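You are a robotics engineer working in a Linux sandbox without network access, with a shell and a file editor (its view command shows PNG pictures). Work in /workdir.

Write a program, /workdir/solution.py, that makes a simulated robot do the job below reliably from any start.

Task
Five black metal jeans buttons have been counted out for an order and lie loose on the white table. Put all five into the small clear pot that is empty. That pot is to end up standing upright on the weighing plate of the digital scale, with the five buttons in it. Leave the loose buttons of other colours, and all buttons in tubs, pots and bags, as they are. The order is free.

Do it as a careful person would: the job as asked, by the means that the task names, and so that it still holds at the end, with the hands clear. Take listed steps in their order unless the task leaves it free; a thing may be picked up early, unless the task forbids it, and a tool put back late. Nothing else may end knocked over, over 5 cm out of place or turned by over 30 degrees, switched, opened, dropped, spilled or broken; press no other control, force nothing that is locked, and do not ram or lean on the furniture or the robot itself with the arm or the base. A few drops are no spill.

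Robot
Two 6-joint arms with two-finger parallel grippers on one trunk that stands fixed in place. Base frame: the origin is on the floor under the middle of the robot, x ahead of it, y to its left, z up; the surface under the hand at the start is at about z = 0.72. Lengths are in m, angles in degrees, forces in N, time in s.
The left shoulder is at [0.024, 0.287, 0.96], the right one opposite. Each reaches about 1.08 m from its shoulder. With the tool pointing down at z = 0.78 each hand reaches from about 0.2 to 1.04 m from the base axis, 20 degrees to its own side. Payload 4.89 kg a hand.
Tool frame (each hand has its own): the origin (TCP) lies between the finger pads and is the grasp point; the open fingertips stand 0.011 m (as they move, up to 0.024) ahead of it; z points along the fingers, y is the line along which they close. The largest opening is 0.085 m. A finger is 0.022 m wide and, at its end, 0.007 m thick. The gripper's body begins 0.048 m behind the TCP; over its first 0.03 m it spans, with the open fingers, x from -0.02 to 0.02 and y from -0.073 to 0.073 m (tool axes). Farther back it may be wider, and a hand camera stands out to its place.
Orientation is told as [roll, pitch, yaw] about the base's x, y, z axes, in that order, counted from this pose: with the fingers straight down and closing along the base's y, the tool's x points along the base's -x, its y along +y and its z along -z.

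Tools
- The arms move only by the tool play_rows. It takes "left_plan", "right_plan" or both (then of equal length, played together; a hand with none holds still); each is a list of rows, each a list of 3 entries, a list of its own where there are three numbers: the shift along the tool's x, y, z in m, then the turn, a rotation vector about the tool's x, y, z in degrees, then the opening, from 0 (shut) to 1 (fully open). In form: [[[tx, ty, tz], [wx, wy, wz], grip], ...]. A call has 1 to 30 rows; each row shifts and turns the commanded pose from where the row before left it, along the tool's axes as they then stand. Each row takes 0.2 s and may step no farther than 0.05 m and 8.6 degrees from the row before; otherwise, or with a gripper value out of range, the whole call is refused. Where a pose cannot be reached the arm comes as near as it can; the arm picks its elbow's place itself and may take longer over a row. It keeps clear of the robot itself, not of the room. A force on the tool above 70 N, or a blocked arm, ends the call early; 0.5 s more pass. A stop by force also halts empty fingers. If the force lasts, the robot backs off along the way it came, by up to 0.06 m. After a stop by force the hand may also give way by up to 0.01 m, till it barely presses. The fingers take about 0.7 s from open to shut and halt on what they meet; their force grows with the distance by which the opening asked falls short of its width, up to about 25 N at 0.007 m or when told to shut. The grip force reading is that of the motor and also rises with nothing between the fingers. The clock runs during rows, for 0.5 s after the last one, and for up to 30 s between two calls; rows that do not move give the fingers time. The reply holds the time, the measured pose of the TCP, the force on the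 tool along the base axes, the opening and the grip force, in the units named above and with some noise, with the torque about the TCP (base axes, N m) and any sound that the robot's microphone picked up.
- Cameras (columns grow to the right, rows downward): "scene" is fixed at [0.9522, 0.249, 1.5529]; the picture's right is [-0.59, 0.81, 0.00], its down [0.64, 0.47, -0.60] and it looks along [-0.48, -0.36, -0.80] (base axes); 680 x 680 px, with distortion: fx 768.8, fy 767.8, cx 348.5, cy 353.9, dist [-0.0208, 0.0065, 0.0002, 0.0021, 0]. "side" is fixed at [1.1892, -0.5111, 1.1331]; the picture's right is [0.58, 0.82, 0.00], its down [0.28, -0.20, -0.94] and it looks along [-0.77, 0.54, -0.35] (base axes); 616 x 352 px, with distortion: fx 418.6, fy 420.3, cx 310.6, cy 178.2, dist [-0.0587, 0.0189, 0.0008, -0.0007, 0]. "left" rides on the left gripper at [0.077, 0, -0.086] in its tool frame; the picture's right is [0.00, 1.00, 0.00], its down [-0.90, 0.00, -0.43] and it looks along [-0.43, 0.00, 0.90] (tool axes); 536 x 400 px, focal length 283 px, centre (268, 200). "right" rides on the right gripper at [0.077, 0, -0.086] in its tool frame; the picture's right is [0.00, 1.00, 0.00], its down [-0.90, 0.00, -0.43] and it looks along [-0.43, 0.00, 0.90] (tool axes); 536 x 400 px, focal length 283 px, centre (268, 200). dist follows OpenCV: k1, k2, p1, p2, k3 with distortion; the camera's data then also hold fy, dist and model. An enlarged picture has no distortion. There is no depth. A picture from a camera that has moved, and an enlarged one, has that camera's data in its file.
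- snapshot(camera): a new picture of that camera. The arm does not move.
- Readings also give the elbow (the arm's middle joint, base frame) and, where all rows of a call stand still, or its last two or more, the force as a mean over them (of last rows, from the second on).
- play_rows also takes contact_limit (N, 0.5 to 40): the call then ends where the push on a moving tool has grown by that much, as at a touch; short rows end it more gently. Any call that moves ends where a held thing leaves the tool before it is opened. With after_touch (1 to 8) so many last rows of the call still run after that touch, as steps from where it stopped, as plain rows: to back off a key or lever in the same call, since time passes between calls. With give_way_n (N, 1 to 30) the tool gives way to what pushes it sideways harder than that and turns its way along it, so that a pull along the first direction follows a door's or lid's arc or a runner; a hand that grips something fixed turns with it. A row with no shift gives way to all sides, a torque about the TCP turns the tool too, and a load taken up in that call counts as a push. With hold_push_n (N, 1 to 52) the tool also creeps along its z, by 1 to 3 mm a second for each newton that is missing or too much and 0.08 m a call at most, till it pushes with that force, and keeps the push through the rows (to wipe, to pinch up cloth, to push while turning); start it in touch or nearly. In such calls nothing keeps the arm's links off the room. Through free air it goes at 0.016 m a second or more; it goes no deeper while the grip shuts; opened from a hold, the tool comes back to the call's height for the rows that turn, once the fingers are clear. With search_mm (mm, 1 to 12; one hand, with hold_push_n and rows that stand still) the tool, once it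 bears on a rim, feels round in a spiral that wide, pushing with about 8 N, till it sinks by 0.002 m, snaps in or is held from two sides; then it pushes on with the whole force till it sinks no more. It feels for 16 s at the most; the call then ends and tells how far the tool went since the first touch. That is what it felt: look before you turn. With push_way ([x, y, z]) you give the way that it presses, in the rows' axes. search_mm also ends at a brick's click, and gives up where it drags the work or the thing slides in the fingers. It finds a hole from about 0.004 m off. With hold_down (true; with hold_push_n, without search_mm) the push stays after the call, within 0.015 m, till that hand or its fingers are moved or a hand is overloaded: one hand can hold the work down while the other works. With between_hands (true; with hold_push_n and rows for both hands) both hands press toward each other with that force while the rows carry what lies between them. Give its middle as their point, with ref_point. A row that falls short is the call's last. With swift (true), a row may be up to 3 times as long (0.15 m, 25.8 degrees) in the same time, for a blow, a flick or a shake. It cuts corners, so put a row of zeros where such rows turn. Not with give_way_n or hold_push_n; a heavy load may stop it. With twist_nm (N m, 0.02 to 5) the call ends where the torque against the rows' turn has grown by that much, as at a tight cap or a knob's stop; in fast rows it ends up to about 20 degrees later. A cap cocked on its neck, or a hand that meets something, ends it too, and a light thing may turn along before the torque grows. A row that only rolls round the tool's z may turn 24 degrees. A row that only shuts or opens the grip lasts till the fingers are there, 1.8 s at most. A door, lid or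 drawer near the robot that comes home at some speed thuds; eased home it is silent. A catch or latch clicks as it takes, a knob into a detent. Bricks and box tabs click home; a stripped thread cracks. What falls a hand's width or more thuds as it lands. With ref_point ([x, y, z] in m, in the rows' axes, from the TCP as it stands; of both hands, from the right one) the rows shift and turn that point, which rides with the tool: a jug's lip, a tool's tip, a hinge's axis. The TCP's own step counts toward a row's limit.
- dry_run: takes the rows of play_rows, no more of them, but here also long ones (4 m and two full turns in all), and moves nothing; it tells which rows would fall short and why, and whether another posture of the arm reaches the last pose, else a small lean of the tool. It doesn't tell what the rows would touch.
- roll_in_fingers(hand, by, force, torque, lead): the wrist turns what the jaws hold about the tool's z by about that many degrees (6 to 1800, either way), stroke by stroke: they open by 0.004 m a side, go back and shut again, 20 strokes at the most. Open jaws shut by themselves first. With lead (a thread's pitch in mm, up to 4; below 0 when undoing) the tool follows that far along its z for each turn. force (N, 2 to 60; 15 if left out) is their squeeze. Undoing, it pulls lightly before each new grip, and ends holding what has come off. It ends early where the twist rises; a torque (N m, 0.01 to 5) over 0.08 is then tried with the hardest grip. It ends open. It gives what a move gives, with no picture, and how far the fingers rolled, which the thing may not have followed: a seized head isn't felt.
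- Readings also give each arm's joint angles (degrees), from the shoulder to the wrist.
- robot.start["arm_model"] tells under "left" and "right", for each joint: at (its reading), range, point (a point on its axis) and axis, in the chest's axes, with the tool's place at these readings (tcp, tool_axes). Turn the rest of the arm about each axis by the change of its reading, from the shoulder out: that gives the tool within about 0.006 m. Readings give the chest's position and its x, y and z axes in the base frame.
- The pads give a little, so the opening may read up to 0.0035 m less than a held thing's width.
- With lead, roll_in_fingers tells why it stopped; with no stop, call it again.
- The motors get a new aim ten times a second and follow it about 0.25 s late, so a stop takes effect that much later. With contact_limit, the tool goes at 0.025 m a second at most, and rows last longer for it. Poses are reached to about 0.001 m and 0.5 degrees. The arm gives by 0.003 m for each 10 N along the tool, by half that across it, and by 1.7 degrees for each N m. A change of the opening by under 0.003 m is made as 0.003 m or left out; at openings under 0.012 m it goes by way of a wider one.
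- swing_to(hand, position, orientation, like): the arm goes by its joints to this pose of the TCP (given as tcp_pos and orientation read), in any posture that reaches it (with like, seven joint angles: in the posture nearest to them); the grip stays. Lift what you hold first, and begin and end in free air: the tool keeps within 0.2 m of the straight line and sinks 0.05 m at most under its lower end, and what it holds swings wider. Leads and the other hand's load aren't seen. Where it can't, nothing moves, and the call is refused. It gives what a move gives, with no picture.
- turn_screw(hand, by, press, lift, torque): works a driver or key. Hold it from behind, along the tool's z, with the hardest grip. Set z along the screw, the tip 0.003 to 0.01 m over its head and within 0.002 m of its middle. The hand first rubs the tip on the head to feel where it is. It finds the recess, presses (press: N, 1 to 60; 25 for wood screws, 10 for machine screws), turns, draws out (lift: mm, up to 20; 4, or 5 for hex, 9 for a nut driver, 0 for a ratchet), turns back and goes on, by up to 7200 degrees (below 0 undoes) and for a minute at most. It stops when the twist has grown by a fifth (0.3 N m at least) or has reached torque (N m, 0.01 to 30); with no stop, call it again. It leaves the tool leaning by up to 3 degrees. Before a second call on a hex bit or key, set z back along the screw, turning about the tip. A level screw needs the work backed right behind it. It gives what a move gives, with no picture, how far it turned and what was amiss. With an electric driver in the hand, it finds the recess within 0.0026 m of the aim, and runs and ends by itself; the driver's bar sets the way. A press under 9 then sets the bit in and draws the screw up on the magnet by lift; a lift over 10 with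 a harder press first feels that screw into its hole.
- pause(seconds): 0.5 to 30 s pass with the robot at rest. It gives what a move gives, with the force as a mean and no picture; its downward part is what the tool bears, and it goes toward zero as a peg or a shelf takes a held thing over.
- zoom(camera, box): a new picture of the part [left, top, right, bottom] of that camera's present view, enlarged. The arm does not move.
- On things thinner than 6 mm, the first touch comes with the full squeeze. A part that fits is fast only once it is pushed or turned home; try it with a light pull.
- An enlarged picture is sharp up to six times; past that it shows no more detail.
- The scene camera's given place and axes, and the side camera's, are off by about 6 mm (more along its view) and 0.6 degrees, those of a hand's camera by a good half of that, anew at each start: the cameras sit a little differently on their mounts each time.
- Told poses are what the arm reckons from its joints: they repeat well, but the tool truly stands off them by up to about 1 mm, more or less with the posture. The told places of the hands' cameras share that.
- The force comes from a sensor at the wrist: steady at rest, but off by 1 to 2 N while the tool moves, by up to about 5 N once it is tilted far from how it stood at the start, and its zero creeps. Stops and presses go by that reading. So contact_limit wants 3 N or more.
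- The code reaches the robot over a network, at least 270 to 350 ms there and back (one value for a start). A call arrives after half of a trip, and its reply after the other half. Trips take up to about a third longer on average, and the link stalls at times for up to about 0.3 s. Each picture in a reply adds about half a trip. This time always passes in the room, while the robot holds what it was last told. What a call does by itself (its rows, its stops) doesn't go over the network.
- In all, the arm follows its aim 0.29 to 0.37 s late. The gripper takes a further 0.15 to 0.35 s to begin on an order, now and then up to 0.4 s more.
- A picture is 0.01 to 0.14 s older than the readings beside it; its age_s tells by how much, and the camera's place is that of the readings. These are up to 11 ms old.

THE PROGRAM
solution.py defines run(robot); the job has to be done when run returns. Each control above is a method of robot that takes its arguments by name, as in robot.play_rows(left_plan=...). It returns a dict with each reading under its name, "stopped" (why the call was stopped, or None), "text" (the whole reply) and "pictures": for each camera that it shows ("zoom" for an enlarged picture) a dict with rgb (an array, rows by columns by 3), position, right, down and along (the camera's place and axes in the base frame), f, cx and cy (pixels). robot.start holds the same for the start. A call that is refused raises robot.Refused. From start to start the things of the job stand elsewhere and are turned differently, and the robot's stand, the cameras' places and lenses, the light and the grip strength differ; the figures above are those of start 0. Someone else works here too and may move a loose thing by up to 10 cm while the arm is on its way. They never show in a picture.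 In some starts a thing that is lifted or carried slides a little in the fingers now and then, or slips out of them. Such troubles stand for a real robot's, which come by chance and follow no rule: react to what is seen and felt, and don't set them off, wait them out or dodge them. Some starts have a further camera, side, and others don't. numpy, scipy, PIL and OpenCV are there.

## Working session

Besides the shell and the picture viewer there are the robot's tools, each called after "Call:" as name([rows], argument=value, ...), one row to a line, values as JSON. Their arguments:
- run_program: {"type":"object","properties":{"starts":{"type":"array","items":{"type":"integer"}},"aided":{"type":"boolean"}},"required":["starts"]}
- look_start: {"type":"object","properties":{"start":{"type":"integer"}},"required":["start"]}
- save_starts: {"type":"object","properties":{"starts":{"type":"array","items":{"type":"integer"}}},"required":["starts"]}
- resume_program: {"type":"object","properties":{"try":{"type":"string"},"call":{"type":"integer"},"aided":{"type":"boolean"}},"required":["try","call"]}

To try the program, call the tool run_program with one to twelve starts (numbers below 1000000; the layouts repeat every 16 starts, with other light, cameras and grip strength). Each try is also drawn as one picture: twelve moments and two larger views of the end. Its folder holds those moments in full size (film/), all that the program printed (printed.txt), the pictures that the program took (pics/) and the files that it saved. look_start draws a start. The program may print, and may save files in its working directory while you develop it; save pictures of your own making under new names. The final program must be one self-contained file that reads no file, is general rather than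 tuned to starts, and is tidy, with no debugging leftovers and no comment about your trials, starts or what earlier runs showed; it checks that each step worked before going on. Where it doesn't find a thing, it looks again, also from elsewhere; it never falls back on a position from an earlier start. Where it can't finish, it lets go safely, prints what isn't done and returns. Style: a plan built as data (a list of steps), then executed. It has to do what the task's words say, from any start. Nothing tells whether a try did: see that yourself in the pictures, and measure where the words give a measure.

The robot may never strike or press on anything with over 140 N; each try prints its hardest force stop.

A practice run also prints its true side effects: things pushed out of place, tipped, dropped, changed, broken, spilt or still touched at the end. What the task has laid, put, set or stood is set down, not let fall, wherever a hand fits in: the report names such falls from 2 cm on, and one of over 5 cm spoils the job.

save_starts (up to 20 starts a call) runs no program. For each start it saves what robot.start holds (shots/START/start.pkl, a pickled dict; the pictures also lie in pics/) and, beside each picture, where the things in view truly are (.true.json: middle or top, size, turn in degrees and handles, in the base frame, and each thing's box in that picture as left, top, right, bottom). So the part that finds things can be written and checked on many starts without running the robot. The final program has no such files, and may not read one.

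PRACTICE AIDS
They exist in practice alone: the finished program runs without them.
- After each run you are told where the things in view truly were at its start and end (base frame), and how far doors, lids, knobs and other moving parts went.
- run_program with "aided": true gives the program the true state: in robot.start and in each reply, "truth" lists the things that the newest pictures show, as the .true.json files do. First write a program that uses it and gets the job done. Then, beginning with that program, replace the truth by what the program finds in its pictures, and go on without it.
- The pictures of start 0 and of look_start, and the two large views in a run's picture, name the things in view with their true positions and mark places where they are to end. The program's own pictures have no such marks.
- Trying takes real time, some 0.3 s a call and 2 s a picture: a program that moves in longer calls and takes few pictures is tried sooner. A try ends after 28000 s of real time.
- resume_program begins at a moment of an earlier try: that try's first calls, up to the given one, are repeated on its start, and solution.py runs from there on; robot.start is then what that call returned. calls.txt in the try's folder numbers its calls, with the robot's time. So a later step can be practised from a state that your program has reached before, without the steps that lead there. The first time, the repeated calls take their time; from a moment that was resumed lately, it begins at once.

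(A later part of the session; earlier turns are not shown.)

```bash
        return np.float32(fft.ifft2(total).real[: patch.size, : patch.size])

    yaws = np.arange(0, shape.symmetry, 3)
    responses = np.dstack([response(yaw) for yaw in yaws])
    best = responses.max(2)
    peaks = zip(*np.nonzero(best == ndimage.maximum_filter(best, round(0.04 / patch.cell))))
    fits = [fit_outline(views, shape, Pose(*patch.place(peak), height, yaws[responses[peak].argmax()]))
            for peak in sorted(peaks, key=lambda peak: -best[peak])[:count]]
    return sorted(fits, reverse=True)


def dark_spots(colours):
    """The millimetre cells of small things that are much darker than what they lie on."""
    value = colours.max(2)
    ground = cv2.morphologyEx(blurred(value, 1), cv2.MORPH_CLOSE, np.ones((41, 41), np.uint8))
    dark = value < 0.55 * np.minimum(ground, 1.1)
    gaps = ndimage.label(~dark)[0]
    return dark | (np.bincount(gaps.ravel())[gaps] < 60)


def is_black(colours):
    darker_half = colours[colours.max(1) <= np.median(colours.max(1))].mean(0)
    return darker_half.max() < 0.25 and np.ptp(darker_half) < 0.045


def sharp_edges(colours):
    slopes = np.gradient(np.log(blurred(colours, 1) + 0.1), axis=(0, 1))
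    return np.hypot(*slopes).max(2) > 0.045


def loose_buttons(view, patch):
    """The pixels of black round things of a button's size that lie apart from any heap."""
    colours, seen = view.flat_colours(patch, BUTTON_EDGE)
    dark, busy = dark_spots(colours), sharp_edges(colours)
    core = np.maximum(ndimage.distance_transform_edt(dark) - 5, 0)
    labels = ndimage.label(core, np.ones((3, 3)))[0]
    found = []
    for label, box in enumerate(ndimage.find_objects(labels), 1):
        near = tuple(slice(max(part.start - 26, 0), part.stop + 26) for part in box)
        depth = core[near] * (labels[near] == label)
        middle = np.average(patch.xy[near].reshape(-1, 2), axis=0, weights=depth.ravel() ** 2)
        away = distance(patch.xy[near], middle)
        round_enough = 0.8 < depth.max() < 5.5 and away[depth > 0].max() < 0.007
        if (round_enough and seen[near][away < 0.01].all() and is_black(colours[near][away < 0.007])
                and busy[near][(away > 0.013) & (away < 0.026)].mean() < 0.45):
            found.append(view.pixels(at(middle, BUTTON_EDGE)))
    return np.reshape(found, (-1, 2))


Contents = namedtuple("Contents", "count cells foreign")


def pot_contents(view, pot):
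    """How many black buttons lie in a pot, the cells they cover, and whether it holds other things."""
    floor = pot.to_table([0, 0, POT_FLOOR + BUTTON_EDGE])
    patch = Patch(floor[:2], 0.07)
    colours, seen = view.flat_colours(patch, floor[2])
    from_middle = abs(pot.to_own(patch.xy)).max(2)
    dark = dark_spots(colours) & seen & (from_middle < 0.040)
    labels, blobs = ndimage.label(cv2.morphologyEx(np.uint8(dark), cv2.MORPH_OPEN, disc(2)))
    count, black = 0, np.zeros_like(dark)
    for blob in (labels == label for label in range(1, blobs + 1)):
        if is_black(colours[blob]):
            count += int(blob.sum() * patch.cell ** 2 / (np.pi * BUTTON_RADIUS ** 2) + 0.55)
            black |= blob
    other = (dark | (np.ptp(colours, axis=2) > 0.15)) & seen & (from_middle < 0.03)
    return Contents(count, patch.xy[black], count == 0 and other.sum() > 200)


def clutter_around(view, xy):
    """Points of whatever lies near a button, the button itself left out."""
    patch = Patch(xy, 0.05)
    colours, seen = view.flat_colours(patch, BUTTON_EDGE)
    clutter = sharp_edges(colours) & seen & (distance(patch.xy, xy) > 0.014)
    return patch.xy[cv2.morphologyEx(np.uint8(clutter), cv2.MORPH_OPEN, np.ones((2, 2))) > 0]


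def camera_mount(views):
    """The camera's offset that makes the views agree on where the buttons lie, or None."""
    spread = np.array([0.0035, 0.0035, 0.006, 0.35, 0.35, 0.35])
    patch = Patch(WORK_MIDDLE, 0.36)
    sightings = [(view, loose_buttons(view, patch)) for view in views]

    def places(mount):
        for view in views:
            view.remount(mount)
        return [view.on_level(pixels, BUTTON_EDGE) for view, pixels in sightings]

    def misfit(mount, pairs):
        xy = places(mount)
        return np.concatenate([mount / spread] + [(xy[a][i] - xy[b][j]) / 0.0006 for a, i, b, j in pairs])

    mount = np.zeros(6)
    for tolerance in (0.018, 0.004):
        xy = places(mount)
        pairs = [(a, i, b, j) for a, b in combinations(range(len(views)), 2)
                 for i, j in np.argwhere(distance(xy[a][:, None], xy[b]) < tolerance)]
        if len(pairs) < 5:
            return None
        mount = least_squares(misfit, mount, x_scale=spread, loss="soft_l1", f_scale=2, args=(pairs,)).x
    places(mount)
    return mount


# ---------------------------------------------------------------- moving

class Hand:
    """Moves the point between one hand's fingertips and keeps track of where it is aimed."""

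    def __init__(self, robot, side):
        self.robot, self.side, self.reply = robot, side, robot.start
        first_axis = np.array(robot.start["arm_model"][side]["point"][0])
        self.base = (first_axis @ robot.start["chest axes"] + robot.start["chest position"])[:2]
        self.mount = np.zeros(6)
        self.opening = min(self.width, FULLY_OPEN)
        self.aim = self._measured(0)

    @property
    def width(self):
        return self.reply[f"{self.side}_grip_width"]

    @property
    def holding(self):
        return self.opening == 0 and self.width > 0.002

    def _measured(self, near_yaw):
        rotation = Rotation.from_euler("xyz", self.reply[f"{self.side}_orientation"], degrees=True)
        up = rotation.apply([0, 0, 1])
        tilt = np.degrees(np.arccos(min(up[2], 1))) * unit(bearing(up) + 90)
        yaw = bearing((Rotation.from_rotvec([*-tilt, 0], degrees=True) * rotation).apply([1, 0, 0]))
        tip = self.reply[f"{self.side}_tcp_pos"] - FINGERTIP * up - [0, 0, TABLE_Z]
        return Pose(*tip, nearest_angle(yaw, near_yaw), *tilt)

    def _rows(self, start, goal, step):
        """Rows for a straight way, each with the pose that it leads to."""
        change = np.subtract(goal, start)
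        count = int(max(np.linalg.norm(change[:3]) / step, np.linalg.norm(change[3:]) / 8.2)) + 1
        poses = [Pose(*pose) for pose in np.linspace(start, goal, count + 1)]
        rows = []
        for before, after in zip(poses, poses[1:]):
            to_tool = (before.rotation * FINGERS_DOWN).inv()
            shift = to_tool.apply(after.to_table([0, 0, FINGERTIP]) - before.to_table([0, 0, FINGERTIP]))
            turn = (to_tool * after.rotation * FINGERS_DOWN).as_rotvec(degrees=True)
            rows.append(([shift.tolist(), turn.tolist(), self.opening / FULLY_OPEN], after))
        return rows

    def _play(self, rows, **options):
        """Plays rows and tells whether they were stopped. The aim follows what the arm reports."""
        for first in range(0, len(rows), 30):
            plan, poses = zip(*rows[first:first + 30])
            self.reply = self.robot.play_rows(**{f"{self.side}_plan": list(plan)}, **options)
            stopped = bool(self.reply["stopped"])
            error = np.subtract(self._measured((self.aim.yaw + poses[-1].yaw) / 2), poses[-1])
            is_noise = abs(error) < [0.0015, 0.0015, 0 if stopped else 0.0015, 0.8, 0.8, 0.8]
            self.aim = Pose(*(np.where(is_noise, 0.4, 1) * error + poses[-1]))
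            if stopped:
                return True
        return False

    def move(self, goal, step=0.045):
        held = self.holding
        stopped = self._play(self._rows(self.aim, goal, step))
        if held and not self.holding:
            raise Setback("what the hand held has slipped out")
        if stopped or distance(self.aim[:3], goal[:3]) > 0.006 or abs(self.aim.yaw - goal.yaw) > 3:
            raise Setback(f"the hand did not get there ({self.reply['stopped'] or 'out of reach'})")

    def rise(self, height, step=0.03):
        if self.aim.height < height - 0.002:
            self.move(self.aim._replace(height=height), step)

    def lower(self, goal, beyond):
        """Goes down to a goal, and slowly so far past it, till it touches; tells whether it did."""
        end = goal._replace(height=goal.height - beyond)
        for _ in range(3):
            began = self.aim.height
            slow = goal._replace(height=min(goal.height + 0.004, began))
            rows = self._rows(self.aim, slow, 0.005) + self._rows(slow, end, 0.002)
            if not self._play(rows, contact_limit=TOUCH_FORCE):
                return False
            if self.aim.height < goal.height + 0.002 or self.aim.height > began - 0.002:
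                break
            if self.opening == 0 and not self.holding:
                break
        return True

    def grip(self, opening):
        self.opening = opening
        self._play(self._rows(self.aim, self.aim, 1))

    def reachable(self, xy):
        """The place nearest to xy that the fingers can point straight down on."""
        return self.base + (xy - self.base) * min(1, REACH / distance(xy, self.base))

    def can_turn_to(self, xy, yaw):
        return abs(yaw - bearing(xy - self.base)) <= WRIST_RANGE

    def picture(self):
        return View(self.robot.snapshot(camera=self.side)["pictures"][self.side], self.mount)


# ---------------------------------------------------------------- the job

# Where to look from for an overview: the target's offset, the camera's height and the hand's yaw.
OVERVIEWS = [((0.0, 0.0), 0.44, -25), ((0.06, 0.0), 0.44, 85), ((0.0, 0.0), 0.31, 60),
             ((-0.17, 0.0), 0.44, 15), ((0.0, 0.18), 0.44, 70), ((0.22, 0.0), 0.40, 100),
             ((0.05, -0.2), 0.44, 80), ((0.0, 0.0), 0.33, 0)]


def clearance(points, xy, yaw, half):
    """The least distance of some points from a box around the fingers; below 0 if one is inside."""
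    outside = abs(turned(points - xy, -yaw)) - half
    gaps = np.linalg.norm(np.maximum(outside, 0), axis=1) + np.minimum(outside.max(1), 0)
    return gaps.min(initial=0.012)


class Job:
    """What is known about the table, and the actions that the plan is made of."""

    def __init__(self, robot):
        self.hand, self.idle_hand = Hand(robot, "right"), Hand(robot, "left")
        self.viewpoints = cycle(OVERVIEWS)
        self.overview = []
        self.calibrated = False
        self.scale = self.pot = None
        self.contents = Contents(0, np.empty((0, 2)), False)
        self.loose = []
        self.failed_grips = []

    # What holds

    def rest_pose(self, hand):
        return Pose(*(hand.base + [0.42, 0]), 0.28, 0)

    def at_rest(self, hand):
        return distance(hand.aim[:3], self.rest_pose(hand)[:3]) < 0.02 and not hand.holding

    def button_in_pot(self, number):
        return self.contents.count >= number

    def button_taken(self, number):
        return self.button_in_pot(number) or self.hand.holding

    def button_found(self, number):
        return self.button_taken(number) or bool(self.loose)

    def pot_on_plate(self):
        if not (self.pot and self.scale):
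            return False
        off_middle = distance(self.pot[:3], self.scale.to_table(at(PLATE_MIDDLE, SCALE_HEIGHT)))
        return off_middle < PLATE_TOLERANCE and np.hypot(self.pot.tilt_x, self.pot.tilt_y) < 5

    def ground_at(self, xy):
        return SCALE_HEIGHT if self.scale and all(abs(self.scale.to_own(xy)) < SCALE_HALF) else 0.0

    def rim_height(self):
        return self.pot.to_table(POT.points)[:, 2].max() + 0.001 if self.pot else SCALE_HEIGHT + POT_HEIGHT

    # Looking

    def travel(self, goal, opening):
        """Takes the hand up out of the clutter, then to a pose; empty fingers open on the way."""
        self.hand.rise(self.rim_height() + 0.01)
        if not self.hand.holding:
            self.hand.opening = opening
        self.hand.move(goal)

    def look(self, xy, height, yaw, slant=12, opening=FULLY_OPEN):
        """A view from a camera so high up, which sees xy so many degrees off the vertical."""
        tip = self.hand.reachable(xy + unit(yaw) * (CAMERA_BACK - height * np.tan(np.radians(slant))))
        self.travel(Pose(*tip, height - CAMERA_UP, yaw), opening)
        return self.hand.picture()

    def overviews(self):
        """Yields the last few overviews: first those at hand, then with new ones from elsewhere."""
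        if self.overview:
            yield self.overview[-3:]
        for _ in OVERVIEWS:
            offset, height, yaw = next(self.viewpoints)
            self.overview.append(self.look(WORK_MIDDLE + offset, height, yaw))
            yield self.overview[-3:]

    def forget_overview(self):
        self.overview, self.viewpoints = [], cycle(OVERVIEWS)

    def calibrate(self):
        for views in self.overviews():
            if len(views) == 3 and (mount := camera_mount(self.overview)) is not None:
                self.hand.mount, self.calibrated = mount, True
                return
        raise Setback("too few buttons are in sight")

    def inspect_scale(self, xy):
        self.scale = None
        view = self.look(xy, 0.33, bearing(xy - self.hand.base) + 50)
        score, pose = search_outline([view], SCALE, Patch(xy, 0.25, 0.003), 0, 2)[0]
        if score > SURE_SCORE:
            self.scale = pose
        return self.scale

    def find_scale(self):
        for views in self.overviews():
            for score, hint in search_outline(views, SCALE, Patch(WORK_MIDDLE, 0.48, 0.003), 0, 2):
                if score > HINT_SCORE and self.inspect_scale(hint.xy):
                    return
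        raise Setback("the scale is not in sight")

    def inspect_pot(self, xy, yaw, expected):
        """Looks into the pot near xy; from more sides if it is unclear or a button seems missing."""
        self.pot, views = None, []
        for height, slant, aside in ((0.22, 10, 0), (0.25, 3, 0.05), (0.25, 18, -0.05)):
            ground = self.ground_at(xy)
            views.append(self.look(xy + aside * unit(yaw + 90), ground + height, yaw, slant, BUTTON_OPENING))
            score, pose = search_outline(views, POT, Patch(xy, 0.12, 0.002), ground, 2)[0]
            leaning_score, leaning = fit_outline(views, POT, pose, level=False)
            leans = leaning_score > score + 0.12
            if leans:
                score, pose = leaning_score, leaning
            contents = max((pot_contents(view, pose) for view in views), key=lambda seen: seen.count)
            if score > SURE_SCORE and not contents.foreign:
                self.pot, self.contents, xy = pose, contents, pose.xy
                if contents.count == expected and not leans:
                    break
        return self.pot

    def find_pot(self):
        for views in self.overviews():
            hints = [hint for ground in (0, SCALE_HEIGHT)
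                     for hint in search_outline(views, POT, Patch(WORK_MIDDLE, 0.4, 0.002), ground, 5)]
            for score, hint in sorted(hints, reverse=True):
                if score > HINT_SCORE and not any(pot_contents(view, hint).foreign for view in views):
                    yaw = nearest_angle(hint.yaw, bearing(hint.xy - self.hand.base), 90)
                    if self.inspect_pot(hint.xy, yaw, self.contents.count):
                        return
                    break
        raise Setback("the pot is not in sight")

    def confirm_pot(self):
        """Makes sure, from where the hand hovers, that the pot still stands where it was seen."""
        views = [self.hand.picture()]
        score, pose = fit_outline(views, POT, self.pot)
        rival = search_outline(views, POT, Patch(self.pot.xy, 0.12, 0.002), self.pot.height, 1)[0][0]
        if score < max(HINT_SCORE, 0.7 * rival) or distance(pose.xy, self.pot.xy) > 0.004:
            if not self.inspect_pot(self.pot.xy, self.hand.aim.yaw, self.contents.count):
                raise Setback("the pot is gone from where it was seen")
            raise Setback("the pot needed another look")

    def is_loose(self, xy):
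        in_pot = self.pot and abs(self.pot.to_own(xy)).max() < 0.04
        is_key = self.scale and distance(self.scale.to_own(xy), TARE_KEY) < 0.03
        return not in_pot and not is_key and distance(xy, self.hand.base) < REACH

    def buttons_in(self, view, patch):
        return [xy for xy in view.on_level(loose_buttons(view, patch), BUTTON_EDGE) if self.is_loose(xy)]

    def find_buttons(self):
        patch = Patch(WORK_MIDDLE, 0.42)
        for views in self.overviews():
            for view in views:
                self.loose += [xy for xy in self.buttons_in(view, patch)
                               if all(distance(xy, known) > 0.012 for known in self.loose)]
            if self.loose:
                return
        raise Setback("no loose black button is in sight")

    # Buttons

    def filling_yaw(self):
        return nearest_angle(self.pot.yaw, bearing(self.pot.xy - self.hand.base), 90)

    def button_yaw(self, view, xy):
        """The yaw that leaves the fingers most room around a button, with little turning."""
        clutter, rim = clutter_around(view, xy), self.pot.to_table(POT_RIM[:, :3])[:, :2]
        failed = [pose.yaw for pose in self.failed_grips if distance(pose.xy, xy) < 0.01]

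        def merit(yaw):
            room = min(clearance(clutter, xy, yaw, (0.012, 0.021)), clearance(rim, xy, yaw, (0.018, 0.04)))
            tried = sum(abs(nearest_angle(old - yaw, 0, 180)) < 30 for old in failed)
            return room - 0.01 * tried - 2e-5 * abs(yaw - self.hand.aim.yaw)

        yaws = self.hand.aim.yaw + np.arange(-180, 180, 5)
        return max((yaw for yaw in yaws if self.hand.can_turn_to(xy, yaw)), key=merit)

    def nearest_button(self, view, xy, within):
        found = [seen for seen in self.buttons_in(view, Patch(xy, within + 0.04)) if distance(seen, xy) < within]
        if not found:
            raise Setback("the button is not where it was seen")
        return min(found, key=partial(distance, xy))

    def hover_over_button(self, expected):
        """Brings the open fingers over a button and tells their pose on the ground around it."""
        above = self.look(expected, 0.23, self.filling_yaw(), 4, BUTTON_OPENING)
        first = self.nearest_button(above, expected, 0.11)
        self.loose = [xy for xy in self.loose if distance(xy, first) > 0.012]
        yaw = self.button_yaw(above, first)
        self.travel(Pose(*first, self.rim_height() + 0.012, yaw), BUTTON_OPENING)
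        close = self.hand.picture()
        second = self.nearest_button(close, first, 0.025)

        # The two lines of sight meet at the button, also if it has come to lie on something.
        grounds = np.arange(0, 0.04, 0.0005)
        lines = [np.array([view.on_level(view.pixels(at(xy, BUTTON_EDGE)), ground + BUTTON_EDGE)
                           for ground in grounds]) for view, xy in ((above, first), (close, second))]
        gaps = distance(*lines)
        if gaps.min() > 0.0025:
            self.loose.append(second)
            raise Setback("the button has moved")
        lowest = np.argmax(gaps < gaps.min() + 0.0007)
        return Pose(*(lines[0][lowest] + lines[1][lowest]) / 2, grounds[lowest], yaw)

    def take_button(self):
        self.forget_overview()
        self.loose.sort(key=partial(distance, self.pot.xy))
        ground = self.hover_over_button(self.loose.pop(0))
        self.hand.lower(ground, ground.height + 0.004)
        felt = self.hand.aim.height
        if felt < ground.height + 0.006:
            stem = max(min(felt, ground.height + 0.001) + STEM_GRIP, felt + 0.0007)
            self.hand.move(ground._replace(height=stem))
            self.hand.grip(0)
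        if not self.hand.holding or self.hand.width > 0.02:
            self.hand.grip(BUTTON_OPENING)
            self.failed_grips.append(ground)
            self.pot, self.loose = None, []
            raise Setback("the fingers did not get hold of the button")
        self.hand.rise(self.carrying_height(), 0.02)

    def carrying_height(self):
        return self.rim_height() + RIM_CLEARANCE + STEM_GRIP

    def free_spot(self, yaw):
        """A place on the pot's floor with room for a button and the fingers, outermost first."""
        offsets = np.array([(u, v) for u in np.linspace(-0.022, 0.022, 23) for v in (-0.011, 0, 0.011)])
        spots = self.pot.xy + turned(offsets, yaw)
        room = distance(spots[:, None], self.contents.cells).min(1, initial=BUTTON_RADIUS + 0.003)
        return spots[np.argmax(room + 0.05 * abs(offsets).sum(1))]

    def put_button(self):
        self.forget_overview()
        yaw, before = self.filling_yaw(), self.contents.count
        spot = Pose(*self.free_spot(yaw), self.pot.height + POT_FLOOR + STEM_GRIP, yaw)
        self.hand.rise(self.carrying_height(), 0.02)
        self.hand.move(spot._replace(height=self.carrying_height()), 0.03)
        self.confirm_pot()
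        self.hand.lower(spot, 0.003)
        if self.hand.aim.height < spot.height + 0.016:
            self.hand.grip(max(self.hand.width + 0.005, 0.014))
        self.inspect_pot(self.pot.xy, yaw, before + (not self.hand.holding))
        if self.contents.count <= before:
            raise Setback("the button is not in the pot")

    def find_button(self):
        """Looks for loose buttons; one that went astray may also have landed in the pot."""
        if not self.overview:
            before = self.contents.count
            if not self.inspect_pot(self.pot.xy, self.filling_yaw(), before) or self.contents.count > before:
                return
        self.find_buttons()

    # The pot

    def pinch_pose(self, pot, outward):
        """The fingertips half-way down the wall that faces `outward`, leaning as that wall does."""
        tip = pot.to_table(at(0.0418 * unit(outward - pot.yaw), 0.023))
        return Pose(*tip, outward - 90, *(POT_TAPER * unit(outward + 90) + pot[4:]))

    def facing_arm(self, thing):
        """The direction of the side of a square thing that faces the arm most nearly."""
        return nearest_angle(thing.yaw, bearing(thing.xy - self.hand.base) + 175, 90)

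    def take_pot(self):
        pinch = self.pinch_pose(self.pot, self.facing_arm(self.pot))
        rise = self.rim_height() + 0.012 - pinch.height
        self.travel(Pose(*pinch.to_table([0, 0, rise]), *pinch[3:]), 0.028)
        self.confirm_pot()
        if not self.hand.lower(pinch, 0):
            self.hand.grip(0)
        if not self.hand.holding or self.hand.width > 0.009:
            self.hand.grip(0.028)
            self.pot = None
            raise Setback("the fingers did not get hold of the pot's wall")

    def stand_pot_on_scale(self):
        self.forget_overview()
        self.let_go()
        if not self.inspect_scale(self.scale.xy):
            raise Setback("the scale is not where it was seen")
        self.take_pot()
        plate = Pose(*self.scale.to_table(at(PLATE_MIDDLE, SCALE_HEIGHT)), self.scale.yaw)
        goal = self.pinch_pose(plate, self.facing_arm(plate))
        carrying = goal._replace(height=goal.height - SCALE_HEIGHT + POT_LIFT)
        self.pot = None
        self.hand.rise(carrying.height, 0.012)
        self.hand.move(carrying, 0.022)
        self.hand.lower(goal, 0.014)
        self.hand.grip(0.024)
        self.hand.move(Pose(*self.hand.aim.to_table([0, 0, 0.05]), *goal[3:]), 0.015)
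        self.inspect_pot(plate.xy, goal.yaw, self.contents.count)
        self.inspect_scale(self.scale.xy)

    # Ending

    def let_go(self):
        """Sets down whatever the hand still holds."""
        if self.hand.holding:
            self.hand.lower(self.hand.aim._replace(height=STEM_GRIP), 0.003)
            self.hand.grip(self.hand.width + 0.008)

    def park_idle_hand(self):
        self.idle_hand.move(self.rest_pose(self.idle_hand))

    def withdraw(self):
        self.let_go()
        self.hand.rise(0.2)
        self.travel(self.rest_pose(self.hand), FULLY_OPEN)


# ---------------------------------------------------------------- the plan

Step = namedtuple("Step", "name act done needs tries")


def build_plan(job):
    park = Step("move the idle hand aside", job.park_idle_hand, partial(job.at_rest, job.idle_hand), [], 2)
    camera = Step("calibrate the hand camera", job.calibrate, lambda: job.calibrated, [park], 2)
    scale = Step("find the scale", job.find_scale, lambda: job.scale, [camera], 4)
    pot = Step("find the pot", job.find_pot, lambda: job.pot, [camera], 12)
    plan, previous = [park, camera, scale, pot], pot
    for number in range(1, BUTTONS + 1):
        for name, act, done in ((f"find button {number}", job.find_button, job.button_found),
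                                (f"pick up button {number}", job.take_button, job.button_taken),
                                (f"put button {number} into the pot", job.put_button, job.button_in_pot)):
            previous = Step(name, act, partial(done, number), [pot, previous], 8)
            plan.append(previous)
    return plan + [
        Step("stand the pot on the weighing plate", job.stand_pot_on_scale, job.pot_on_plate, [scale, pot], 7),
        Step("take the hand clear", job.withdraw, partial(job.at_rest, job.hand), [], 3)]


def execute(plan, setbacks):
    """Always works on the first step that is not done yet, or no longer, and can be tried."""
    tries = Counter()

    def is_due(step):
        return not step.done() and tries[step.name] < step.tries and all(need.done() for need in step.needs)

    while step := next(filter(is_due, plan), None):
        tries[step.name] += 1
        try:
            step.act()
            print(f"{step.name}: {'done' if step.done() else 'not yet'}")
        except setbacks as setback:
            print(f"{step.name}: {setback}")
    return [step.name for step in plan if not step.done()]


def run(robot):
    left_undone = execute(build_plan(Job(robot)), (Setback, robot.Refused))
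    print("Not done: " + "; ".join(left_undone) if left_undone else "The job is done.")
E
cp solution.py dev/core.py
cat > dev/t5.py <<'E'
import pickle,sys,time,json
sys.path.insert(0,'dev')
from core import *
np.set_printoptions(precision=4,suppress=True,linewidth=170)
for s in (1,6,7,10):
    log=pickle.load(open(f'runs/004_start{s}/log.pkl','rb')); D=dict(log)
    views=[View(D[n]['pictures']['right'],np.zeros(6)) for n in('s1','s2','s3')]
    t=time.time(); m=camera_mount(views); tc=np.load(f'dev/cal{s}.npy'); tc[3:]=np.degrees(tc[3:])
    print('==',s,m,tc,time.time()-t); t=time.time()
    for sc,p in search_outline(views,SCALE,Patch(WORK_MIDDLE,.48,.003),0,2): print(' scale',round(sc,2),np.array(p))
    print(time.time()-t); t=time.time()
    for sc,p in search_outline(views,POT,Patch(WORK_MIDDLE,.4,.002),0,5): print(' pot',round(sc,2),np.array(p),[(c.count,c.foreign) for c in (pot_contents(v,p) for v in views)])
    print(time.time()-t)
    for n,r in log:
        if 'right' not in r['pictures']: continue
        v=View(r['pictures']['right'],m); T=r['truth']
        if n=='hover':
            xy=np.array(r['pose']['right_tcp_pos'][:2]); B=np.array([t['centre'][:2] for t in T if t['name']=='17 mm jeans button'])
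            f=v.on_level(loose_buttons(v,Patch(xy,.06)),BUTTON_EDGE); b=B[distance(B,xy).argmin()]
            print('  hover',(f[distance(f,b).argmin()]-b)*1000 if len(f) else None)
        if n in('carry','pothover','end'):
            P=[t for t in T if t['name']=='weighing pot'][0]; p=Pose(*P['centre'][:2],P['foot_top_z'][0]-.72,P['yaw']); t=time.time()
            a=fit_outline([v],POT,p); b=search_outline([v],POT,Patch(p.xy,.12,.002),p.height,2); c=fit_outline([v],POT,a[1],False)
            print(' ',n,round(a[0],2),np.subtract(a[1],p)[[0,1,3]],[round(x[0],2) for x in b],round(c[0],2),np.subtract(c[1],p),pot_contents(v,p).count,round(time.time()-t,2))
E
export OMP_NUM_THREADS=1 OPENBLAS_NUM_THREADS=1; python3 dev/t5.py | sed 's/np.float64//g; s/np\.//g'
```

```text
== 1 [ 0.0009  0.0011 -0.0064  0.0083 -0.0569  0.2231] [ 0.0011  0.0007 -0.008  -0.0205 -0.0429  0.2519] 1.0638928413391113
 scale 0.68 [  0.8148  -0.0003   0.     355.9672   0.       0.    ]
 scale 0.22 [  0.493    0.2315   0.     269.1408   0.       0.    ]
0.7735273838043213
 pot 0.47 [0.8736 0.1627 0.     9.0851 0.     0.    ] [(0, False_), (0, True_), (0, True_)]
 pot 0.42 [ 0.7551  0.1738  0.     81.6874  0.      0.    ] [(0, False_), (0, True_), (0, False_)]
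 pot 0.42 [ 0.5411 -0.0679  0.      2.3894  0.      0.    ] [(0, False_), (0, False_), (0, False_)]
 pot 0.28 [ 0.9556 -0.2689  0.     -1.0165  0.      0.    ] [(0, False_), (0, False_), (0, False_)]
 pot -0.02 [0.7119 0.3091 0.     4.1045 0.     0.    ] [(0, False_), (0, False_), (0, False_)]
1.042712688446045
  hover [ 0.4105 -0.0453]
  carry 0.61 [0.0021 0.0001 0.1343] [(0.61), (0.09)] 0.61 [ 0.0022  0.0004 -0.0033  0.2405  1.8151  1.1768] 0 0.24
  hover [0.4998 0.0781]
  carry 0.54 [ 0.0018  0.0001 -0.0916] [(0.54), (0.03)] 0.57 [ 0.0023 -0.0003 -0.0016 -0.4635 -0.0705 -0.1615] 1 0.22
  hover [ 0.7572 -0.1421]
  carry 0.58 [ 0.0018 -0.0001  0.045 ] [(0.58), (-0.04)] 0.58 [ 0.003  -0.0003 -0.0012 -0.1558 -0.156  -0.7696] 0 0.22
  hover [ 1.083 -0.202]
  carry 0.57 [ 0.0013  0.0007 -0.0708] [(0.57), (-0.04)] 0.58 [ 0.0013  0.0007 -0.0002 -0.1121 -0.073  -0.0692] 3 0.23
  hover None
  carry 0.63 [ 0.0001  0.0016 -0.2843] [(0.63), (0.06)] 0.64 [ 0.0004  0.0015 -0.0005 -0.4035 -0.4095 -0.4675] 3 0.24
  hover [ 0.9078 -0.3962]
  carry 0.47 [-0.      0.0011 -0.6221] [(0.47), (-0.02)] 0.47 [ 0.      0.0012  0.0002 -0.8265  1.7627 -0.1328] 0 0.14
  pothover 0.57 [ 0.0005 -0.0006  0.2411] [(0.57), (0.07)] 0.58 [-0.0005  0.0013 -0.0011  0.1829  2.2201  1.5653] 5 0.14
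  end 0.53 [ 0.0011 -0.0018  0.428 ] [(0.53), (-0.01)] 0.54 [ 0.0022 -0.001   0.0004  0.6719  1.3602 -0.8464] 4 0.14
== 6 [ 0.0004  0.0019  0.0043 -0.2724  0.1052 -0.079 ] [-0.0002  0.002   0.0043 -0.2903  0.138  -0.1311] 1.0228209495544434
 scale 0.64 [  0.8653   0.0001   0.     356.0963   0.       0.    ]
 scale 0.3 [  0.5405   0.2332   0.     268.9401   0.       0.    ]
0.9814062118530273
 pot 0.72 [ 0.6526 -0.1284  0.     54.6389  0.      0.    ] [(0, False_), (0, False_), (0, False_)]
 pot 0.54 [ 0.8054  0.175   0.     82.8468  0.      0.    ] [(0, False_), (0, True_), (0, False_)]
 pot 0.52 [0.9259 0.164  0.     9.3365 0.     0.    ] [(0, True_), (0, False_), (0, True_)]
 pot 0.21 [0.6999 0.1143 0.     5.7915 0.     0.    ] [(0, True_), (0, True_), (0, True_)]
 pot -0.04 [ 0.3349  0.1875  0.     -0.0718  0.      0.    ] [(0, True_), (0, True_), (0, False_)]
1.1211109161376953
  hover [-0.472   0.1128]
  carry 0.81 [ 0.0007  0.0012 -0.1867] [(0.8), 0.0] 0.81 [ 0.0006  0.0011  0.0001 -0.095  -0.1237  0.2255] 0 0.18
  hover [-0.6446  0.1422]
  carry 0.77 [ 0.0004  0.0008 -0.2515] [(0.77), (0.04)] 0.77 [ 0.0004  0.0008  0.0001 -0.2398 -0.2606 -0.1875] 1 0.16
  hover [-0.3879 -0.1714]
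  carry 0.68 [-0.0006 -0.0011 -0.2852] [(0.68), (-0.03)] 0.68 [-0.0012 -0.0013  0.0012  0.4404 -0.1136  0.3447] 0 0.25
  hover [-0.5003  0.4326]
  carry 0.73 [ 0.0004  0.0004 -0.2975] [(0.73), (0.29)] 0.74 [ 0.0002  0.0004  0.0006 -0.4082 -0.2196  0.1781] 3 0.22
  hover [-0.3083  0.2133]
  carry 0.67 [-0.001   0.0015 -0.3983] [(0.67), (-0.16)] 0.68 [-0.0011  0.0014  0.0009 -0.3049 -0.3361 -0.1345] 1 0.22
  pothover 0.72 [-0.0003  0.0005  0.2319] [(0.72), (0.04)] 0.72 [-0.0003  0.0004  0.0004  0.1849 -0.2488  0.2799] 5 0.2
  end 0.76 [-0.001   0.0001  0.2009] [(0.76), (-0.11)] 0.76 [-0.0008 -0.     -0.0001  0.2226 -0.2122 -0.3616] 5 0.21
== 7 [-0.0004  0.0016  0.      0.0231 -0.0467  0.3138] [-0.0002  0.0033 -0.0008  0.1818 -0.0213  0.3123] 0.7613117694854736
 scale 0.64 [  0.9154   0.0493   0.     356.281    0.       0.    ]
 scale 0.19 [  0.5887   0.2819   0.     269.7916   0.       0.    ]
1.0504951477050781
 pot 0.68 [ 0.6522 -0.0889  0.      2.7719  0.      0.    ] [(0, False_), (0, False_), (0, False_)]
 pot 0.57 [0.372  0.2378 0.     1.7227 0.     0.    ] [(0, True_), (0, False_), (0, False_)]
 pot 0.31 [ 0.8552  0.2244  0.     81.3933  0.      0.    ] [(0, False_), (0, True_), (0, False_)]
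 pot 0.17 [0.749  0.1693 0.     3.0015 0.     0.    ] [(0, False_), (0, True_), (0, True_)]
 pot -0.02 [ 0.5808 -0.1983  0.     -1.8308  0.      0.    ] [(0, True_), (0, True_), (0, False_)]
1.0341522693634033
  hover [-0.603  -1.3144]
  carry 0.81 [ 0.0004 -0.0003  0.0784] [(0.81), (-0.01)] 0.81 [ 0.0006 -0.0002 -0.0006  0.1446  0.352  -0.049 ] 0 0.26
  hover [-1.4081 -0.0162]
  carry 0.75 [ 0.0001 -0.0002 -0.0725] [(0.75), (-0.01)] 0.79 [-0.0004  0.     -0.0014  0.2922  0.8416  0.9304] 1 0.19
  hover [-0.7708 -0.8814]
  carry 0.75 [ 0.0002 -0.0006  0.2448] [(0.75), (0.03)] 0.76 [ 0.0014 -0.0006 -0.001  -0.0751 -0.1791 -0.9881] 0 0.23
  hover [-0.8469 -0.5835]
  carry 0.71 [0.0001 0.     0.3931] [(0.71), (-0.0)] 0.72 [-0.0003 -0.     -0.001   0.2958 -0.259   0.3353] 3 0.23
  hover [-0.6966 -0.004 ]
  carry 0.66 [-0.     -0.0001  0.2231] [(0.66), (0.26)] 0.66 [-0.0002 -0.0001 -0.0003  0.1411 -0.0951  0.6094] 0 0.22
  pothover 0.77 [ 0.0006 -0.0018  0.3372] [(0.77), (0.0)] 0.78 [ 0.0005 -0.0009 -0.0008  0.3996  0.9119  0.318 ] 5 0.23
  end 0.62 [-0.0007 -0.0008  0.1874] [(0.62), (0.01)] 0.64 [-0.0012 -0.0016  0.0018  0.4714  1.7304  0.1481] 3 0.23
== 10 [ 0.0011 -0.0001  0.0012  0.2458  0.1558  0.1557] [ 0.0012  0.0008 -0.0003  0.4414  0.1852  0.0522] 0.6923775672912598
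 scale 0.69 [  0.8657  -0.0002   0.     355.9681   0.       0.    ]
 scale 0.33 [  0.5417   0.2316   0.     268.9718   0.       0.    ]
0.7382745742797852
 pot 0.6 [ 0.576  -0.1336  0.     68.58    0.      0.    ] [(0, False_), (0, False_), (0, False_)]
 pot 0.56 [ 0.8061  0.1748  0.     83.8835  0.      0.    ] [(0, False_), (0, True_), (0, False_)]
 pot 0.53 [0.9268 0.1641 0.     7.9187 0.     0.    ] [(0, True_), (0, False_), (0, True_)]
 pot 0.5 [ 0.7524  0.2899  0.     -0.687   0.      0.    ] [(0, False_), (0, False_), (0, False_)]
 pot -0.01 [ 0.3365  0.186   0.     -0.4805  0.      0.    ] [(0, True_), (0, True_), (0, False_)]
0.9360744953155518
  hover [ 0.0041 -0.1553]
  carry 0.74 [ 0.001   0.001  -0.0014] [(0.73), (0.12)] 0.74 [ 0.0006  0.001  -0.     -0.1106 -0.092   0.8503] 0 0.21
  hover [-0.1664 -0.1243]
  carry 0.73 [ 0.0009 -0.0003 -0.3081] [(0.73), (-0.04)] 0.73 [ 0.0009 -0.0003  0.     -0.3081  0.      0.    ] 1 0.19
  hover [-0.0523 -0.834 ]
  carry 0.74 [ 0.001   0.0009 -0.3318] [(0.74), (0.02)] 0.74 [ 0.0008  0.001  -0.0003 -0.267   0.1579  0.4518] 1 0.2
  hover [ 0.1521 -0.3067]
  carry 0.66 [ 0.0009  0.0006 -0.0642] [(0.66), (0.1)] 0.65 [ 0.0006  0.0007 -0.0004  0.3753  1.5826 -0.2205] 0 0.23
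  hover [ 0.2612 -0.1958]
  carry 0.73 [ 0.0011 -0.     -0.9179] [(0.73), (0.01)] 0.73 [ 0.0002  0.0005 -0.002  -0.0869  1.4333  1.1969] 3 0.2
  hover [ 0.4237 -0.4074]
  carry 0.67 [-0.0012  0.0007 -0.8483] [(0.67), (-0.0)] 0.68 [-0.001   0.0005  0.001  -0.6475 -0.3899 -0.6643] 0 0.21
  pothover 0.75 [-0.     -0.0007 -0.1782] [(0.75), (0.23)] 0.76 [ 0.0006  0.0002 -0.0008 -0.1542  1.2611 -0.5305] 5 0.21
  end 0.56 [ 0.0004  0.0008 -0.8024] [(0.56), (0.01)] 0.58 [-0.0011 -0.0001  0.0035 -0.2907  0.0543 -0.3012] 3 0.19
```

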